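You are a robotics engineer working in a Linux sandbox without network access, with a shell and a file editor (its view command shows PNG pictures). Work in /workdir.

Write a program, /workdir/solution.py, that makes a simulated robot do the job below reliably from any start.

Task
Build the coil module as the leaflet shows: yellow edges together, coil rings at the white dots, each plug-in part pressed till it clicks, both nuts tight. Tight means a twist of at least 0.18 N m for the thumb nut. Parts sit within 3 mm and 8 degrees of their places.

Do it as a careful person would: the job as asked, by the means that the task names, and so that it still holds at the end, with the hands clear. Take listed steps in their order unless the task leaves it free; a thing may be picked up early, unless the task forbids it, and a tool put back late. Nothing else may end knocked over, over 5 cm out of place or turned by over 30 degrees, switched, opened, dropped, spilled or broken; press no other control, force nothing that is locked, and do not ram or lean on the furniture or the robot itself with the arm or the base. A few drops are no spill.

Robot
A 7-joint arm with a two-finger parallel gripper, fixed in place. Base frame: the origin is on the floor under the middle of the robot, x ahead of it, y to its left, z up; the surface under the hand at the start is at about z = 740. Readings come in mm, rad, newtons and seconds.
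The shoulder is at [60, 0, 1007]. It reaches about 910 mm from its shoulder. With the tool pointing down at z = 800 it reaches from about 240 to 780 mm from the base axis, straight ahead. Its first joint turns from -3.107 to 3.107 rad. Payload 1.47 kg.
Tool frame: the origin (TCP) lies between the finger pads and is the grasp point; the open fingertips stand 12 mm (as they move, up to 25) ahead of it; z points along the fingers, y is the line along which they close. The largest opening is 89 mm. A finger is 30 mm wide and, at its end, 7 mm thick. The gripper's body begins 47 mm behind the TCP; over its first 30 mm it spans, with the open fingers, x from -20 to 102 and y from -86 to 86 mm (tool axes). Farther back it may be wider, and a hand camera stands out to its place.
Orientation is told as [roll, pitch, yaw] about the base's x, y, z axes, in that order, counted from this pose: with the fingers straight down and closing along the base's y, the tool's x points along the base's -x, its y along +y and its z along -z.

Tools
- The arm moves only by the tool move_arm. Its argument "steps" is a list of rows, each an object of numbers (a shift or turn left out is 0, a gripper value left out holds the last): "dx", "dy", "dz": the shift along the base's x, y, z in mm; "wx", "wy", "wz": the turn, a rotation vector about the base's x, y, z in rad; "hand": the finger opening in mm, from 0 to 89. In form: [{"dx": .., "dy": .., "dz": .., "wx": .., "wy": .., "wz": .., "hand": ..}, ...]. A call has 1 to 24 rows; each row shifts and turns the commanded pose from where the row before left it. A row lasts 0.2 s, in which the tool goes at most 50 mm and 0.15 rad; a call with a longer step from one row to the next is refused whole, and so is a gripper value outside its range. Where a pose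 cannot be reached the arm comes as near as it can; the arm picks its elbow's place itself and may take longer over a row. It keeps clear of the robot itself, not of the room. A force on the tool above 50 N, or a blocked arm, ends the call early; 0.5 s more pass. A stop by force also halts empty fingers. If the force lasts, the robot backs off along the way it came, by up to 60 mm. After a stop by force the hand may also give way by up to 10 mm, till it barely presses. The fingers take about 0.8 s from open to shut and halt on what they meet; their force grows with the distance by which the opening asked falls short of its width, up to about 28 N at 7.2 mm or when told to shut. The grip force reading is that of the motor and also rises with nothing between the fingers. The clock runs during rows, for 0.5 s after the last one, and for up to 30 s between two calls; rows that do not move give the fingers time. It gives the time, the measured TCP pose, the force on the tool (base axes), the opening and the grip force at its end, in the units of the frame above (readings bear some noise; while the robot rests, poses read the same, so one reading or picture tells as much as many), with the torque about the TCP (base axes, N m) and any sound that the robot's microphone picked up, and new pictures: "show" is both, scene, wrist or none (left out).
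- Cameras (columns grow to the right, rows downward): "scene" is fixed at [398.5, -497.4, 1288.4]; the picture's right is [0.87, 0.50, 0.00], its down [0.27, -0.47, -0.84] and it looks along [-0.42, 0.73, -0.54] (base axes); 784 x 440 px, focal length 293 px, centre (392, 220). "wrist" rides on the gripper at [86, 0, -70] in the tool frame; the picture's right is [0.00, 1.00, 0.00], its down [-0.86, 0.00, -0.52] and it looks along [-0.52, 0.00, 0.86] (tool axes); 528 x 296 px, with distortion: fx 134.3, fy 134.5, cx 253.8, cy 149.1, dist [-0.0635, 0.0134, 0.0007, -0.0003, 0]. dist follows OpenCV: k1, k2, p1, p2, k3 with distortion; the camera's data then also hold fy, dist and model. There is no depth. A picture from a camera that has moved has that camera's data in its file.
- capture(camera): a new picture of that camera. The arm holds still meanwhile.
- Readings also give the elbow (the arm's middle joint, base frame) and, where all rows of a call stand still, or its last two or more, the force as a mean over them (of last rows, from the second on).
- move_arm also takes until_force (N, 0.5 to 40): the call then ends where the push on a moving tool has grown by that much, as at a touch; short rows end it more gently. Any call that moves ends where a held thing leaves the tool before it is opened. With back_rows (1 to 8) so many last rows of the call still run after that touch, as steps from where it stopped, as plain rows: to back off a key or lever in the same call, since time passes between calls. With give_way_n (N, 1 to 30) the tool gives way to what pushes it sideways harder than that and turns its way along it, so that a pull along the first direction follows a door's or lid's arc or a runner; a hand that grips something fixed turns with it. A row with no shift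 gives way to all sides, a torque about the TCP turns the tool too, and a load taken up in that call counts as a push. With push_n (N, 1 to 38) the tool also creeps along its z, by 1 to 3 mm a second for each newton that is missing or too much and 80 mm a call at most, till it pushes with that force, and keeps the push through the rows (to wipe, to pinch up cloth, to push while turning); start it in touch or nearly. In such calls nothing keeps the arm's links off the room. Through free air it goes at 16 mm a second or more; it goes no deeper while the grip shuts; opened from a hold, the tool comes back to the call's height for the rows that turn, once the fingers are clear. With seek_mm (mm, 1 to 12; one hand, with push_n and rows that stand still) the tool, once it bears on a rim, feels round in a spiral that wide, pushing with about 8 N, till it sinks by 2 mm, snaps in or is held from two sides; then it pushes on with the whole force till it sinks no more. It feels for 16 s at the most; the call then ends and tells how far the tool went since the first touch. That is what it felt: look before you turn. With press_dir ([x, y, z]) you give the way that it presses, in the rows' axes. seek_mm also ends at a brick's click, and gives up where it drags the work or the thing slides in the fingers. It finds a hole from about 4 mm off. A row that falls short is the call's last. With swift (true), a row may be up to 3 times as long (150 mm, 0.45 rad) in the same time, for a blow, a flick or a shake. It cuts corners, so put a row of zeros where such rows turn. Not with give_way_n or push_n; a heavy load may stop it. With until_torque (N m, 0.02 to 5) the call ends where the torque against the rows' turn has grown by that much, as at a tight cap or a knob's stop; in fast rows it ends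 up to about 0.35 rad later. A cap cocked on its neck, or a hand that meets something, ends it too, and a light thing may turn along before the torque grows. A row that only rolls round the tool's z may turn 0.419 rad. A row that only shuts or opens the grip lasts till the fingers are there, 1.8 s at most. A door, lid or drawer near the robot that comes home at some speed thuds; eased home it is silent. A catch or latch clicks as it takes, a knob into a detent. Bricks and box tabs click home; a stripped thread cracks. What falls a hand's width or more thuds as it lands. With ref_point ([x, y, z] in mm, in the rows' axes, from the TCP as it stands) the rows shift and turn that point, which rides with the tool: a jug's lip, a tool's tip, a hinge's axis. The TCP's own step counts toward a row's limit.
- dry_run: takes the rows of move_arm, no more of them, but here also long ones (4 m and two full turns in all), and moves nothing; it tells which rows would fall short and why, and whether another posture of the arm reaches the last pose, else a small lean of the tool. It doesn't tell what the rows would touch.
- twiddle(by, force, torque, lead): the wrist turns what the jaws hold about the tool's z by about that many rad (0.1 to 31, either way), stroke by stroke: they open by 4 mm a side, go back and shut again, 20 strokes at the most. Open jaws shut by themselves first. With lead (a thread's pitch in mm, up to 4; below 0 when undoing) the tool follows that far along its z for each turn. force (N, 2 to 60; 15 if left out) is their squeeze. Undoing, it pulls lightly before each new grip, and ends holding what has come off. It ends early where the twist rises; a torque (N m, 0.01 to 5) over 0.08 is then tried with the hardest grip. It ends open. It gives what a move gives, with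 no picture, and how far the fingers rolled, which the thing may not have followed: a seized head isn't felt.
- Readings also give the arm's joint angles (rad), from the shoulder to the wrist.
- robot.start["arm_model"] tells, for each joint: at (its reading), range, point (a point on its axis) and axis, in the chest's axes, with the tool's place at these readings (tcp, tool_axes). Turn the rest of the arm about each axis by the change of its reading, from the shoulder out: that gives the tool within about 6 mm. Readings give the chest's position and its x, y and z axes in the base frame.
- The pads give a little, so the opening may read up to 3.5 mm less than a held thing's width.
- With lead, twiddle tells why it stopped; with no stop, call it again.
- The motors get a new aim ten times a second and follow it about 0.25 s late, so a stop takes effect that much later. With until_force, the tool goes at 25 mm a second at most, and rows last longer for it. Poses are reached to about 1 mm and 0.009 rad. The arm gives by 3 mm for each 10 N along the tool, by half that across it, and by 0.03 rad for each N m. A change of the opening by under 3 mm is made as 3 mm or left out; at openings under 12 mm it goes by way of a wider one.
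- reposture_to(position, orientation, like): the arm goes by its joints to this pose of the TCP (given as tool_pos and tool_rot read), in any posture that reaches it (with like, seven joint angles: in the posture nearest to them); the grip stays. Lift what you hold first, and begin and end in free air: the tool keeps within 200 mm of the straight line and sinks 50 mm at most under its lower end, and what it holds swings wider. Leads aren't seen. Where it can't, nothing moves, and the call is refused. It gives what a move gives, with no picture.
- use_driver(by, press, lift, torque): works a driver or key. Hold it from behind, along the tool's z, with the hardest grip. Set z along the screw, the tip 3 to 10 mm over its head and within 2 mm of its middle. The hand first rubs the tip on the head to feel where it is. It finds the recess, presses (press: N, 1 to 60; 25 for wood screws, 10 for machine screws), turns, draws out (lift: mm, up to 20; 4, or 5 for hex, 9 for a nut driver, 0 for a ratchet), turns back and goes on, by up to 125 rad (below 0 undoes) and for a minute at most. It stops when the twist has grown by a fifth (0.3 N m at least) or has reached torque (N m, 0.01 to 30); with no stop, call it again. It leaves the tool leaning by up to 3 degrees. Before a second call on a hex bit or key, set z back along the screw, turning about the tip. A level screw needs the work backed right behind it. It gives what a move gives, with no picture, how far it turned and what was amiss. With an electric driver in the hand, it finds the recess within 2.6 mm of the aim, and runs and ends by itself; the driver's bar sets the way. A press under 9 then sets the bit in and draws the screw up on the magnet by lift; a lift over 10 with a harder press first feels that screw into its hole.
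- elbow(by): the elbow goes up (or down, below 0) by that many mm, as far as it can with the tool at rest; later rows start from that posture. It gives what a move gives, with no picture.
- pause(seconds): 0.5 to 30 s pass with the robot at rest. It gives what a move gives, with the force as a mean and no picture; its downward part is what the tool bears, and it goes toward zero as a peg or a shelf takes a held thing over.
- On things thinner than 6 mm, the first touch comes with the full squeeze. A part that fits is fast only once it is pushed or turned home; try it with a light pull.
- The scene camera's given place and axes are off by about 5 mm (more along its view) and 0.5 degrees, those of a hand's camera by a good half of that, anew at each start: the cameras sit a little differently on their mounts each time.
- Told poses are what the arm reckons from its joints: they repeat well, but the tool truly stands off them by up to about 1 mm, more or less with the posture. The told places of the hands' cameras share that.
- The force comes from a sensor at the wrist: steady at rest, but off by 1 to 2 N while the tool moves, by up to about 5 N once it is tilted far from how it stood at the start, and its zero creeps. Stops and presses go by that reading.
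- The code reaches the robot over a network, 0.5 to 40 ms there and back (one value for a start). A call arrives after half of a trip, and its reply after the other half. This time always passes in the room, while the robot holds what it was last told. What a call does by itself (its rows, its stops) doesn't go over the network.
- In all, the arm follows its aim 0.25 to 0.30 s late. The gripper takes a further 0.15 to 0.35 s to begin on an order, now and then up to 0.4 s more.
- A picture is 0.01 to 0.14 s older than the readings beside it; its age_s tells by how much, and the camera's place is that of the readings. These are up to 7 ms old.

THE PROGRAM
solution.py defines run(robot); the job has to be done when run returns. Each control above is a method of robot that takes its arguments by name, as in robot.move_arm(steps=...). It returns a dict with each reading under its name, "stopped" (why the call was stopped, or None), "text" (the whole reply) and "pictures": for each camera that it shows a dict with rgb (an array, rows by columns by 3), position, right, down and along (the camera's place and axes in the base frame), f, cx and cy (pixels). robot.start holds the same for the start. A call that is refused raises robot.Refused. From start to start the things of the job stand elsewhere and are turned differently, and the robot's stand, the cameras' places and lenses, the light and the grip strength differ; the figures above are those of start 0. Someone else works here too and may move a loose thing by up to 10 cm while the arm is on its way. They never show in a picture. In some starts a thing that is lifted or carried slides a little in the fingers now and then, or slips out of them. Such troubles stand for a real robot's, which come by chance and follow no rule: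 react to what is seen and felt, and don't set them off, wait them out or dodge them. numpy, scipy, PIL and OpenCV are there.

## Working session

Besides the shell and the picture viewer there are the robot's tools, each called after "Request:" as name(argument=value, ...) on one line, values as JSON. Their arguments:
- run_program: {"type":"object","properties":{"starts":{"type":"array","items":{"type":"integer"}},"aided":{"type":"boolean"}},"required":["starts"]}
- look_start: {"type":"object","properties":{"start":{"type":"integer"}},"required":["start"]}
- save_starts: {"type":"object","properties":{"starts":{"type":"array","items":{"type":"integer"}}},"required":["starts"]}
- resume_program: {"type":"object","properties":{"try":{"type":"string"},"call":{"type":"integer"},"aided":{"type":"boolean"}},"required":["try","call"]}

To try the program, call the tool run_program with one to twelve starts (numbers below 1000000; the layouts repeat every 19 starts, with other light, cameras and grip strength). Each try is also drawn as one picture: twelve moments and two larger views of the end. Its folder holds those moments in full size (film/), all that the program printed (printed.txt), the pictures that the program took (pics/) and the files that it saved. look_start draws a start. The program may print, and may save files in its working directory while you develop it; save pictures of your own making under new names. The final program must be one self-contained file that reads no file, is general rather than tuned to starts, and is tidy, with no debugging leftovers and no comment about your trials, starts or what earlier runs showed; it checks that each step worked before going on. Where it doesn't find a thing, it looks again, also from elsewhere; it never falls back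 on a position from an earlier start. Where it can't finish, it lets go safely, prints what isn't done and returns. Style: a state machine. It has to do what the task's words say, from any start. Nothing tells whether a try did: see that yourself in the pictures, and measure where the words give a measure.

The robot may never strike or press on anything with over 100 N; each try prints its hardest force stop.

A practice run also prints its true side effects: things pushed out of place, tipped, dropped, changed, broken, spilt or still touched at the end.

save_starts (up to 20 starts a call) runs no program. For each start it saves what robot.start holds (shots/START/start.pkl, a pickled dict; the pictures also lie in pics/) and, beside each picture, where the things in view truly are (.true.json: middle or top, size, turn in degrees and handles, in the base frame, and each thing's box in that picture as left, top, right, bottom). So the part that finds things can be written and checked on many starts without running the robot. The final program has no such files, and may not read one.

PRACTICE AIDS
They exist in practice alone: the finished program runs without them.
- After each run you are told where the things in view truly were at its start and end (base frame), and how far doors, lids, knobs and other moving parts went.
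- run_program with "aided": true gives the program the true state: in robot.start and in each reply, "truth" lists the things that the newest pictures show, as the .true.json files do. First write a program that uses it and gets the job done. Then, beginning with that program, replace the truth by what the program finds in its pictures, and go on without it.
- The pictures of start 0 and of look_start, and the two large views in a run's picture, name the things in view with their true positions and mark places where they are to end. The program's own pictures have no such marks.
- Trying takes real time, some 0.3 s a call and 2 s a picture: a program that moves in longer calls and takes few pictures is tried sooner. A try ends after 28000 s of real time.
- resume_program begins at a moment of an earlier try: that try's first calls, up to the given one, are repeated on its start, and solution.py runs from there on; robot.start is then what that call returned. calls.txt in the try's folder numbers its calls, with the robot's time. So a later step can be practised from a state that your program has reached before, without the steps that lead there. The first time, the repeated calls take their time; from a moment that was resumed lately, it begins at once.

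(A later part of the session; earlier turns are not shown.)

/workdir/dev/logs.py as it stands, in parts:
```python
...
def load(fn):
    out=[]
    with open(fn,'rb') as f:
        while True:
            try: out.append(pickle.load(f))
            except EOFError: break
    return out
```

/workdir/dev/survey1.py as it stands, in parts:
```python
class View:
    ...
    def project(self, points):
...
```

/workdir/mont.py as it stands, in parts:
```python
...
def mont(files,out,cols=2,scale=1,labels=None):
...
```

```bash
cd /workdir && ls -la . src dev && cat src/a_geometry.py src/b_kinematics.py
```

```text
.:
total 52
drwxr-xr-x  9 agent agent  4096 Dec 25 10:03 .
drwxr-xr-x 22 root  root   4096 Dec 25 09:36 ..
drwxr-xr-x  2 agent agent  4096 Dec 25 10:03 dev
-rw-r--r--  1 agent agent   776 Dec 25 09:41 mont.py
drwxr-xr-x  2 agent agent  4096 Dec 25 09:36 pics
drwxr-xr-x 34 agent agent  4096 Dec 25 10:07 runs
drwxr-xr-x 21 agent agent  4096 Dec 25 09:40 shots
-rw-r--r--  1 agent agent 12285 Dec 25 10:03 solution.py
drwxr-xr-x  2 agent agent  4096 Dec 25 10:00 src
drwxr-xr-x  3 agent agent  4096 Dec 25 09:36 start0
drwxr-xr-x  2 agent agent  4096 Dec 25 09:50 v

dev:
total 32
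drwxr-xr-x 2 agent agent 4096 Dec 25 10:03 .
drwxr-xr-x 9 agent agent 4096 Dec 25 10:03 ..
-rw-r--r-- 1 agent agent 1506 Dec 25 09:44 cam.py
-rw-r--r-- 1 agent agent 5362 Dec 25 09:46 explib.py
-rw-r--r-- 1 agent agent  182 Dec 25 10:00 logs.py
-rw-r--r-- 1 agent agent  689 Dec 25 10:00 record.py
-rw-r--r-- 1 agent agent 3973 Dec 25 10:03 survey1.py

src:
total 20
drwxr-xr-x 2 agent agent 4096 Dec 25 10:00 .
drwxr-xr-x 9 agent agent 4096 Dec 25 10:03 ..
-rw-r--r-- 1 agent agent 2241 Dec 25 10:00 a_geometry.py
-rw-r--r-- 1 agent agent 4507 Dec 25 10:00 b_kinematics.py
import itertools
import math

import cv2
import numpy as np
from scipy import ndimage
from scipy.spatial import ConvexHull
from scipy.spatial.transform import Rotation

TABLE_Z = 740.0
X, Y, Z = np.eye(3)


class Trouble(Exception):
    """A step did not work out; the state machine looks again and retries."""


# ---------------------------------------------------------------- poses (4 x 4, mm)

def unit(v):
    v = np.asarray(v, float)
    return v / (np.linalg.norm(v, axis=-1, keepdims=True) + 1e-12)


def wrap(angle):
    return (angle + math.pi) % (2 * math.pi) - math.pi


def turn(vector):
    """Rotation matrix of a rotation vector."""
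    return cv2.Rodrigues(np.array(vector, float))[0]


def rotvec(matrix):
    return Rotation.from_matrix(matrix[:3, :3]).as_rotvec()


def pose(position=(0, 0, 0), rotation=None):
    result = np.eye(4)
    result[:3, 3] = position
    if rotation is not None:
        result[:3, :3] = rotation
    return result


def flat_pose(x, y, z, yaw=0.0):
    return pose((x, y, z), turn(Z * yaw))


def inverse(frame):
    return pose(-frame[:3, :3].T @ frame[:3, 3], frame[:3, :3].T)


def apply(frame, points):
    return np.asarray(points, float) @ frame[:3, :3].T + frame[:3, 3]


def shifted(frame, offset):
    result = frame.copy()
    result[:3, 3] += offset
    return result


def nudged(frame, step):
    """The frame shifted by step[:3] and turned by step[3:] about its origin (outer axes)."""
    return pose(frame[:3, 3] + step[:3], turn(step[3:]) @ frame[:3, :3])


def difference(goal, frame):
    """The step with which nudged() takes frame to goal."""
    return np.r_[goal[:3, 3] - frame[:3, 3], rotvec(goal[:3, :3] @ frame[:3, :3].T)]


def gap_between(first, second):
    """Distance and angle between two frames."""
    step = difference(first, second)
    return np.linalg.norm(step[:3]), np.linalg.norm(step[3:])


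def heading(vector):
    return math.atan2(vector[1], vector[0])


def direction(angle):
    return np.array([math.cos(angle), math.sin(angle), 0.0])


def hand_down(camera_side, lean=0.0):
    """Tool axes with the fingers down; a positive lean raises the camera's side."""
    return turn(Z * camera_side) @ turn(-Y * lean) @ np.diag([1.0, -1.0, -1.0])


# ---------------------------------------------------------------- the arm's kinematics

class Kinematics:
    """Forward kinematics, and the inverse for postures with the elbow straight up."""

    AXES = (Z, Y, Z, Y, Z, Y, Z)

    def __init__(self, start):
        model = start["arm_model"]
        self.limits = np.array(model["range"])
        chest = np.array(start["chest position"])
        frame, points = np.eye(4), []
        for point, axis, reading in zip(model["point"], model["axis"], model["at"]):
            point = chest + point
            points.append(apply(frame, point))
            back = turn(-unit(axis) * reading)
            frame = frame @ pose(point - back @ point, back)
        self.shoulder = points[1]
        self.upper = points[3] - points[1]
        self.fore = points[5] - points[3]
        self.hand = apply(frame, chest + model["tcp"]) - points[5]
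        self.tool_axes = np.round(frame[:3, :3] @ np.array(model["tool_axes"]).T)

    def links(self, joints):
        """Frames of the upper arm, forearm, wrist and tool."""
        frame, result = pose(self.shoulder), []
        offsets = {3: self.upper, 4: self.fore, 6: self.hand}
        for index, (axis, angle) in enumerate(zip(self.AXES, joints)):
            if index in offsets:
                result.append(frame)
                frame = frame @ pose(offsets[index])
            frame = frame @ pose(rotation=turn(axis * angle))
        return result + [frame @ pose(rotation=self.tool_axes)]

    def forward(self, joints):
        return self.links(joints)[-1]

    def _for_last_joint(self, tool, last):
        axes = tool[:3, :3] @ self.tool_axes.T
        cos, sin = np.cos(last)[:, None], np.sin(last)[:, None]
        wrist_x = cos * axes[:, 0] - sin * axes[:, 1]
        wrist_y = sin * axes[:, 0] + cos * axes[:, 1]
        wrist = tool[:3, 3] - self.hand[0] * wrist_x - self.hand[2] * axes[:, 2] - self.shoulder
        upper, fore = np.linalg.norm(self.upper), np.linalg.norm(self.fore)
        span = np.linalg.norm(wrist, axis=1)
        bend = np.arccos(np.clip((span ** 2 - upper ** 2 - fore ** 2) / (2 * upper * fore), -1, 1))
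        slope = np.arctan2(np.hypot(wrist[:, 0], wrist[:, 1]), wrist[:, 2])
        slope -= np.arctan2(fore * np.sin(bend), upper + fore * np.cos(bend))
        first = np.arctan2(wrist[:, 1], wrist[:, 0])
        second = slope - math.atan2(self.upper[0], self.upper[2])
        pitch = slope + bend - math.atan2(self.fore[0], self.fore[2])
        fore_z = np.c_[np.cos(first) * np.sin(pitch), np.sin(first) * np.sin(pitch), np.cos(pitch)]
        fore_y = np.c_[-np.sin(first), np.cos(first), 0 * first]
        fore_x = np.c_[np.cos(first) * np.cos(pitch), np.sin(first) * np.cos(pitch), -np.sin(pitch)]
        fifth = np.arctan2(-(fore_x * wrist_y).sum(1), (fore_y * wrist_y).sum(1))
        sixth = np.arctan2(-(fore_z * wrist_x).sum(1), fore_z @ axes[:, 2])
        joints = np.c_[first, second, 0 * first, pitch - second, fifth, sixth, last]
        return joints, (fore_z * wrist_y).sum(1), upper + fore - span

    def postures(self, tool, spare=4.0):
        """All joint sets that reach the tool pose with `spare` mm of stretch left."""
        last = np.linspace(-2.85, 2.85, 96)
        misfit = self._for_last_joint(tool, last)[1]
        index = np.nonzero(misfit[:-1] * misfit[1:] <= 0)[0]
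        share = misfit[index] / (misfit[index] - misfit[index + 1] + 1e-12)
        joints, _, slack = self._for_last_joint(tool, last[index] + share * (last[1] - last[0]))
        inside = (joints > self.limits[:, 0] + 0.15) & (joints < self.limits[:, 1] - 0.15)
        return joints[inside.all(1) & (slack > spare) & (np.abs(joints[:, 4]) < 2.0)]

    @staticmethod
    def awkwardness(joints):
        """0 for an easy posture; grows near a straight wrist, a stretched arm or a joint's end."""
        return (4.0 * max(0.0, 0.5 - abs(joints[5])) + 0.5 * (joints[5] < 0)
                + 3.0 * max(0.0, 0.85 - joints[3]) + 3.0 * max(0.0, joints[3] - 2.6)
                + 1.5 * max(0.0, abs(joints[6]) - 2.3) + 1.0 * max(0.0, abs(joints[4]) - 1.2))

    def solve(self, tool, near=None, spare=4.0):
        """The easiest posture for a tool pose (or the one nearest to `near`), or None."""
        options = self.postures(tool, spare)
        if not len(options):
            return None
        if near is None:
            return min(options, key=self.awkwardness)
        return min(options, key=lambda joints: np.abs(joints - near).max())
```

```bash
cd /workdir && cat dev/survey1.py dev/record.py dev/logs.py dev/cam.py mont.py && ls runs
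```

```text
class View:
    def __init__(self, picture, tool=None, gap=None):
        self.rgb = np.asarray(picture["rgb"])
        axes = np.array([picture["right"], picture["down"], picture["along"]]).T
        self.frame = pose(picture["position"], Rotation.from_matrix(axes).as_matrix())
        self.focal = np.array([picture["f"], picture.get("fy", picture["f"])])
        self.centre = np.array([picture["cx"], picture["cy"]])
        self.bend = np.array(picture.get("dist", np.zeros(5)), float)
    def project(self, points):
        local = (np.asarray(points, float) - self.frame[:3, 3]) @ self.frame[:3, :3]
        depth = local[..., 2]
        xy = local[..., :2] / np.maximum(depth, 1e-3)[..., None]
        xy = np.clip(xy, -4, 4)
        k1, k2, p1, p2, k3 = self.bend
        x, y = xy[..., 0], xy[..., 1]
        r2 = x * x + y * y
        gain = 1 + r2 * (k1 + r2 * (k2 + r2 * k3))
        bent = np.stack([x * gain + 2 * p1 * x * y + p2 * (r2 + 2 * x * x), y * gain + p1 * (r2 + 2 * y * y) + 2 * p2 * x * y], -1)
        return bent * self.focal + self.centre
def find_bench(views):
    g=np.arange(-400,1300,6.);P=np.stack(list(np.meshgrid(g,g-300))+[np.full((len(g),len(g)),TABLE_Z)],-1)
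    m=np.zeros(P.shape[:2],np.uint8)
    for v in views:
        hsv=cv2.cvtColor(cv2.GaussianBlur(v.rgb,(0,0),1),cv2.COLOR_RGB2HSV)
        b=((hsv[...,0]>95)&(hsv[...,0]<112)&(hsv[...,1]>60)&(hsv[...,2]>60)).astype(np.uint8)
        uv=v.project(P).astype(np.float32)
        m|=cv2.remap(b,uv[...,0],uv[...,1],cv2.INTER_NEAREST)
    m=cv2.morphologyEx(m,cv2.MORPH_OPEN,np.ones((3,3)))
    m=cv2.morphologyEx(m,cv2.MORPH_CLOSE,np.ones((9,9)))
    n,lab,st,_=cv2.connectedComponentsWithStats(m)
    pts=P[lab==1+np.argmax(st[1:,4])][:,:2]
    pts=pts[np.linalg.norm(pts,axis=1)<1000]
    az=np.radians(np.arange(-90,90,.5));D=np.c_[np.cos(az),np.sin(az)]
    near=np.percentile(pts[::5]@D.T,0.3,axis=0)
    cnt=((pts[::5]@D.T)<near+30).sum(0)*(near>150)
    a=az[np.argmax(cnt)];e=near[np.argmax(cnt)]
    f=flat_pose(*(direction(a)*e)[:2],TABLE_Z,a-math.pi/2)
    loc=(pts-f[:2,3])@f[:2,:2];xs=loc[loc[:,1]<250,0]
    return f,np.percentile(xs,[.3,99.7])
class Arm:
    def __init__(s,robot):
        s.robot=robot;s.kin=Kinematics(robot.start);s.reading=robot.start
    @property
    def tool(s):
        return pose(s.reading['tool_pos'],Rotation.from_euler('xyz',s.reading['tool_rot']).as_matrix()@np.diag([-1.,1,-1]))
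    @property
    def joints(s): return np.array(s.reading['joint angles'])
    def follow(s,poses,hand=None,rest=1,step=48,**k):
        rows=[];a=s.tool
        for b in poses:
            d=difference(b,a);n=max(1,math.ceil(max(np.linalg.norm(d[:3])/step,np.linalg.norm(d[3:])/.145)))
            rows+=[dict(zip(('dx','dy','dz','wx','wy','wz'),(d/n).tolist())) for _ in range(n)];a=b
        if hand is not None: rows[0]['hand']=hand
        rows+=[{} for _ in range(rest)]
        for i in range(0,len(rows),24):
            s.reading=s.robot.move_arm(steps=rows[i:i+24],**k)
            if s.reading['stopped']:
                if 'until_force' not in k: print('STOP',s.reading['stopped'])
                return False
        e=gap_between(s.tool,poses[-1])
        if e[0]>3 or e[1]>.03: print('short',e,s.reading['text'])
        return True
    def travel(s,goal,**k):
        q1=s.kin.solve(goal);q0=s.joints
        if q1 is None: print('unreachable',goal[:3,3]);return False
        n=3
        while True:
            ps=[s.kin.forward(q0+(q1-q0)*t) for t in np.linspace(0,1,n+1)]
            zs=np.linspace(s.tool[2,3],goal[2,3],n+1)
            for p,z in zip(ps,zs): p[2,3]=max(p[2,3],z)
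            ds=np.array([gap_between(a,b) for a,b in zip(ps,ps[1:])])
            if ds[:,0].max()<46 and ds[:,1].max()<.14: break
            n+=1
        r=s.follow(ps[1:-1]+[goal],**k)
        if np.abs(s.joints-q1).max()>.3: print('drift',s.joints[2],end=' ')
        return r
    def snap(s):
        return s.robot.capture(camera='wrist')


# ======== development only
import pickle as _pickle, time as _time, traceback as _tb
class Recorder:
    def __init__(s, robot, fn='log.pkl'):
        s._r = robot; s.start = robot.start; s.Refused = robot.Refused; s._f = open(fn, 'wb'); s.n = 0
        _pickle.dump(('start', {}, dict(robot.start)), s._f)
    def __getattr__(s, name):
        f = getattr(s._r, name)
        def call(**k):
            s.n += 1
            try:
                r = f(**k)
            except s.Refused as e:
                _pickle.dump((name, k, ('refused', str(e))), s._f); s._f.flush(); raise
            _pickle.dump((name, k, dict(r)), s._f); s._f.flush()
            return r
        return call
import pickle
def load(fn):
    out=[]
    with open(fn,'rb') as f:
        while True:
            try: out.append(pickle.load(f))
            except EOFError: break
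    return out
import numpy as np, cv2
def project(pic,P):
    d=np.asarray(P,float)-pic['position']
    z=d@pic['along'];x=d@pic['right']/z;y=d@pic['down']/z
    if 'dist' in pic:
        k1,k2,p1,p2,k3=pic['dist'];r2=x*x+y*y;g=1+k1*r2+k2*r2*r2+k3*r2**3
        x,y=x*g+2*p1*x*y+p2*(r2+2*x*x),y*g+p1*(r2+2*y*y)+2*p2*x*y
    return np.stack([x*pic['f']+pic['cx'],y*pic.get('fy',pic['f'])+pic['cy']],-1)
def ray(pic,uv):
    uv=np.asarray(uv,float)
    xd=(uv[...,0]-pic['cx'])/pic['f'];yd=(uv[...,1]-pic['cy'])/pic.get('fy',pic['f'])
    x,y=xd,yd
    if 'dist' in pic:
        k1,k2,p1,p2,k3=pic['dist']
        for _ in range(20):
            r2=x*x+y*y;g=1+k1*r2+k2*r2*r2+k3*r2**3
            x,y=(xd-2*p1*x*y-p2*(r2+2*x*x))/g,(yd-p1*(r2+2*y*y)-2*p2*x*y)/g
    return pic['along']+x[...,None]*pic['right']+y[...,None]*pic['down']
def hit(pic,uv,z):
    r=ray(pic,uv);return pic['position']+r*((z-pic['position'][2])/r[...,2])[...,None]
def tri(obs):
    A=np.zeros((3,3));b=np.zeros(3)
    for pic,uv in obs:
        r=ray(pic,uv);r/=np.linalg.norm(r);M=np.eye(3)-np.outer(r,r);A+=M;b+=M@pic['position']
    return np.linalg.solve(A,b)
def rectify(pic,o,ex,ey,w,h,res):
    """image of plane o+ex*x+ey*y; x in +-w/2 to the right, y in +-h/2 up"""
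    xs=np.arange(-w/2,w/2,res)+res/2;ys=-(np.arange(-h/2,h/2,res)+res/2)
    P=np.asarray(o,float)+xs[None,:,None]*np.asarray(ex)+ys[:,None,None]*np.asarray(ey)
    uv=project(pic,P).astype(np.float32)
    return cv2.remap(pic['rgb'],uv[...,0],uv[...,1],cv2.INTER_CUBIC)
import sys
from PIL import Image, ImageDraw
def mont(files,out,cols=2,scale=1,labels=None):
    ims=[Image.open(f).convert('RGB') if isinstance(f,str) else Image.fromarray(f) for f in files]
    ims=[i.resize((int(i.width*scale),int(i.height*scale)),Image.BICUBIC) for i in ims]
    w=max(i.width for i in ims);h=max(i.height for i in ims)
    rows=(len(ims)+cols-1)//cols
    M=Image.new('RGB',(w*cols,h*rows))
    for k,i in enumerate(ims):
        M.paste(i,((k%cols)*w,(k//cols)*h))
        l=labels[k] if labels else (files[k] if isinstance(files[k],str) else str(k))
        ImageDraw.Draw(M).text(((k%cols)*w+3,(k//cols)*h+3),str(l)[-40:],fill=(255,255,0))
    M.save(out)
if __name__=='__main__':
    mont(sys.argv[4:],sys.argv[1],int(sys.argv[2]),float(sys.argv[3]))
002_start1
003_start0
004_start0
005_start0
006_start0
007_start0
007_start1
007_start2
007_start3
007_start4
007_start5
007_start6
007_start7
008_start7
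009_start0
009_start1
009_start2
009_start3
009_start4
009_start5
009_start6
009_start8
009_start9
010_start10
010_start11
010_start12
010_start13
010_start14
010_start15
010_start16
010_start17
010_start18
```

```bash
cd /workdir && tail -40 solution.py && cat > dev/mosaic.py <<'EOF'
import sys,glob,numpy as np,cv2
sys.path.insert(0,'dev');sys.path.insert(0,'.')
from logs import load
from cam import *
from PIL import Image
def survey(n):
    fn=[f for f in glob.glob('runs/0*_start%d/log.pkl'%n) if f.split('/')[1][:3] in('008','009','010')][0]
    L=load(fn);pics=[];truth={}
    last=L[0][2]
    for name,k,r in L[1:]:
        if name=='capture':
            p=dict(r['pictures']['wrist']);p['reading']=last;p['truth']=r.get('truth');pics.append(p)
        elif isinstance(r,dict): last=r
    return L[0][2],pics
if __name__=='__main__':
    st,pics=survey(0)
    print(len(pics),pics[0].keys())
    print(pics[0]['truth'][:3])
    for p in pics: print(np.round(p['position']),np.round(p['along'],2))
EOF
python dev/mosaic.py
```

```text
    def snap(s):
        return s.robot.capture(camera='wrist')


# ======== development only
import pickle as _pickle, time as _time, traceback as _tb
class Recorder:
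    def __init__(s, robot, fn='log.pkl'):
        s._r = robot; s.start = robot.start; s.Refused = robot.Refused; s._f = open(fn, 'wb'); s.n = 0
        _pickle.dump(('start', {}, dict(robot.start)), s._f)
    def __getattr__(s, name):
        f = getattr(s._r, name)
        def call(**k):
            s.n += 1
            try:
                r = f(**k)
            except s.Refused as e:
                _pickle.dump((name, k, ('refused', str(e))), s._f); s._f.flush(); raise
            _pickle.dump((name, k, dict(r)), s._f); s._f.flush()
            return r
        return call
def run(robot):
    robot=Recorder(robot)
    a=Arm(robot)
    f,xs=find_bench([View(p) for p in robot.start['pictures'].values()])
    print(f[:3,3],heading(f[:3,1]),xs)
    cols=np.linspace(xs[0]+130,xs[1]-130,6)
    spots=[(x,130) for x in cols]+[(x,330) for x in cols[::-1]]
    for i,(x,y) in enumerate(spots):
        c=apply(f,(x,y,0))
        for back in (0,30,60,90,120):
            az=heading(c-a.kin.shoulder);ok=False
            for lean in ((0,.15,.3,.45) if y<200 else (.3,.45,.55)):
                R=hand_down(az,lean)
                p=c-direction(az)*back-R@np.array([86,0,-70]);p[2]=890
                q=a.kin.solve(pose(p,R),spare=10)
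                if q is not None and (y<200 or q[5]>.2 or True): ok=True;break
            if ok:break
        if i==0: a.travel(pose(p+[0,0,60]-direction(az)*40,R),rest=0)
        a.travel(pose(p,R),rest=2);a.snap()
12 dict_keys(['position', 'right', 'down', 'along', 'f', 'cx', 'cy', 'fy', 'dist', 'model', 'age_s', 'rgb', 'reading', 'truth'])
[{'name': 'module chassis', 'centre': [455.0, 424.0, 796.0], 'size': [290.0, 174.0, 113.0], 'yaw': -43.0, 'tilt': 0, 'foot_top_z': [740.0, 853.0]}, {'name': 'circuit board', 'centre': [259.0, 731.0, 773.0], 'size': [270.0, 150.0, 34.0], 'yaw': -123.0, 'tilt': 6, 'foot_top_z': [740.0, 807.0]}, {'name': 'spacer sleeve', 'centre': [283.0, 321.0, 788.0], 'size': [15.0, 14.0, 76.0], 'yaw': -44.0, 'tilt': 0, 'foot_top_z': [750.0, 826.0]}]
[ -6. 679. 960.] [ 0.05 -0.51 -0.86]
[132. 542. 958.] [-0.07 -0.51 -0.86]
[269. 403. 960.] [-0.23 -0.46 -0.86]
[407. 265. 959.] [-0.41 -0.31 -0.86]
[546. 128. 959.] [-0.5  -0.13 -0.85]
[682.  -9. 960.] [-0.51  0.01 -0.86]
[825. 132. 981.] [-0.24 -0.04 -0.97]
[687. 269. 983.] [-0.22 -0.09 -0.97]
[549. 408. 982.] [-0.19 -0.16 -0.97]
[411. 545. 982.] [-0.13 -0.2  -0.97]
[273. 683. 982.] [-0.07 -0.23 -0.97]
[135. 821. 981.] [-0.02 -0.24 -0.97]
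```

```bash
cd /workdir && cat >> dev/mosaic.py <<'EOF'

def mosaic(n,res=1.0,z=748):
    st,pics=survey(n)
    a=np.array(pics[5]['position'])-pics[0]['position'];a[2]=0;ex=a/np.linalg.norm(a);ey=np.cross([0,0,1],ex)
    o=np.mean([p['position'] for p in pics],0);o[2]=z
    o=o-ey*50
    xs=np.arange(-620,620,res);ys=-np.arange(-300,260,res)
    P=o+xs[None,:,None]*ex+ys[:,None,None]*ey
    best=np.full(P.shape[:2],1e9);out=np.zeros(P.shape,np.uint8)
    for p in pics:
        uv=project(p,P).astype(np.float32)
        d=np.linalg.norm(P-p['position'],axis=-1)
        ok=(uv[...,0]>0)&(uv[...,0]<527)&(uv[...,1]>0)&(uv[...,1]<295)&((P-p['position'])@p['along']>50)
        ok&=~((uv[...,1]>140)&(np.abs(uv[...,0]-254)<130))
        m=ok&(d<best)
        im=cv2.remap(p['rgb'],uv[...,0],uv[...,1],cv2.INTER_CUBIC)
        out[m]=im[m];best[m]=d[m]
    return out
EOF
python -c "
import sys;sys.path.insert(0,'dev')
from mosaic import *
from mont import mont
st,pics=survey(0)
mont([p['rgb'] for p in pics],'v/s0.png',3,1)
mont([mosaic(n) for n in (0,1,2)],'v/m0.png',1,1)
"
```

```text
(no output)
```

View /workdir/v/s0.png

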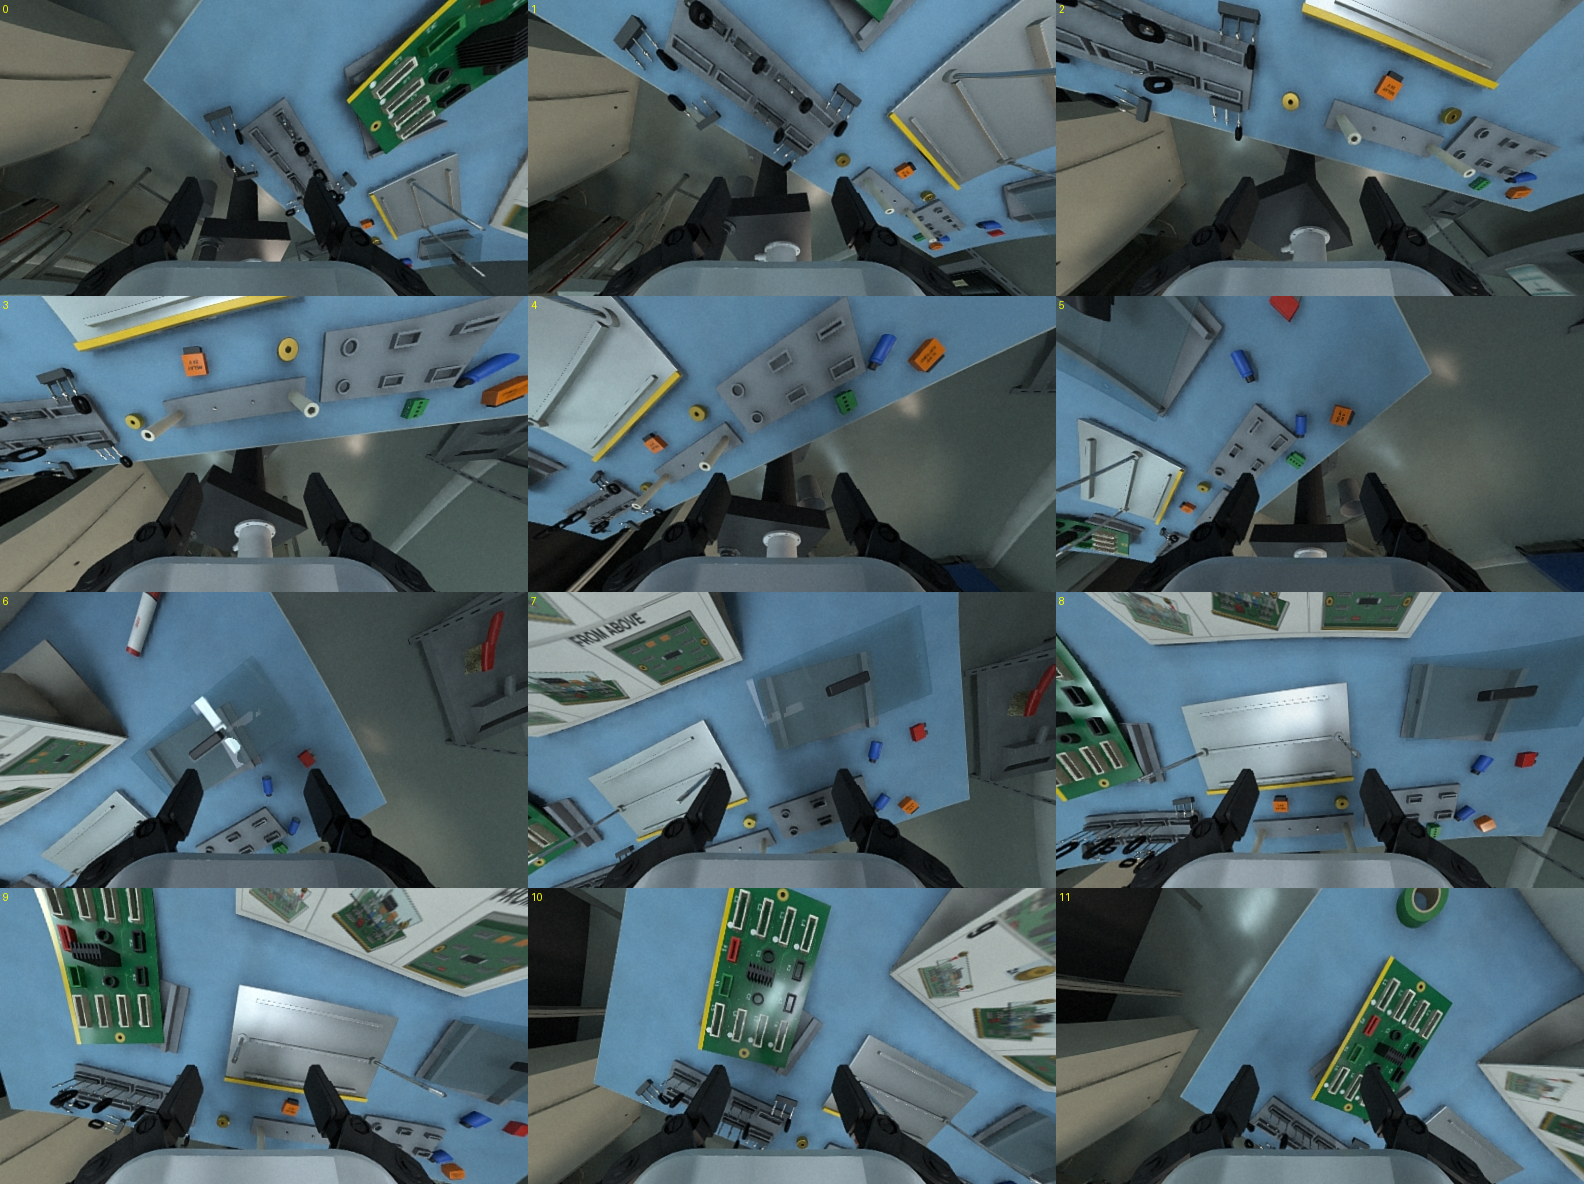

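```bash
cd /workdir && python -c "
import sys;sys.path.insert(0,'dev')
from mosaic import *
from mont import mont
ms=[mosaic(n,0.8)[250:690] for n in range(19)]
for k in range(5): mont(ms[4*k:4*k+4],'v/m%d.png'%k,1,1,labels=[str(i) for i in range(4*k,4*k+4)])
" >/dev/null
```

```text
/workdir/dev/mosaic.py:30: RuntimeWarning: overflow encountered in cast
  uv=project(p,P).astype(np.float32)
```

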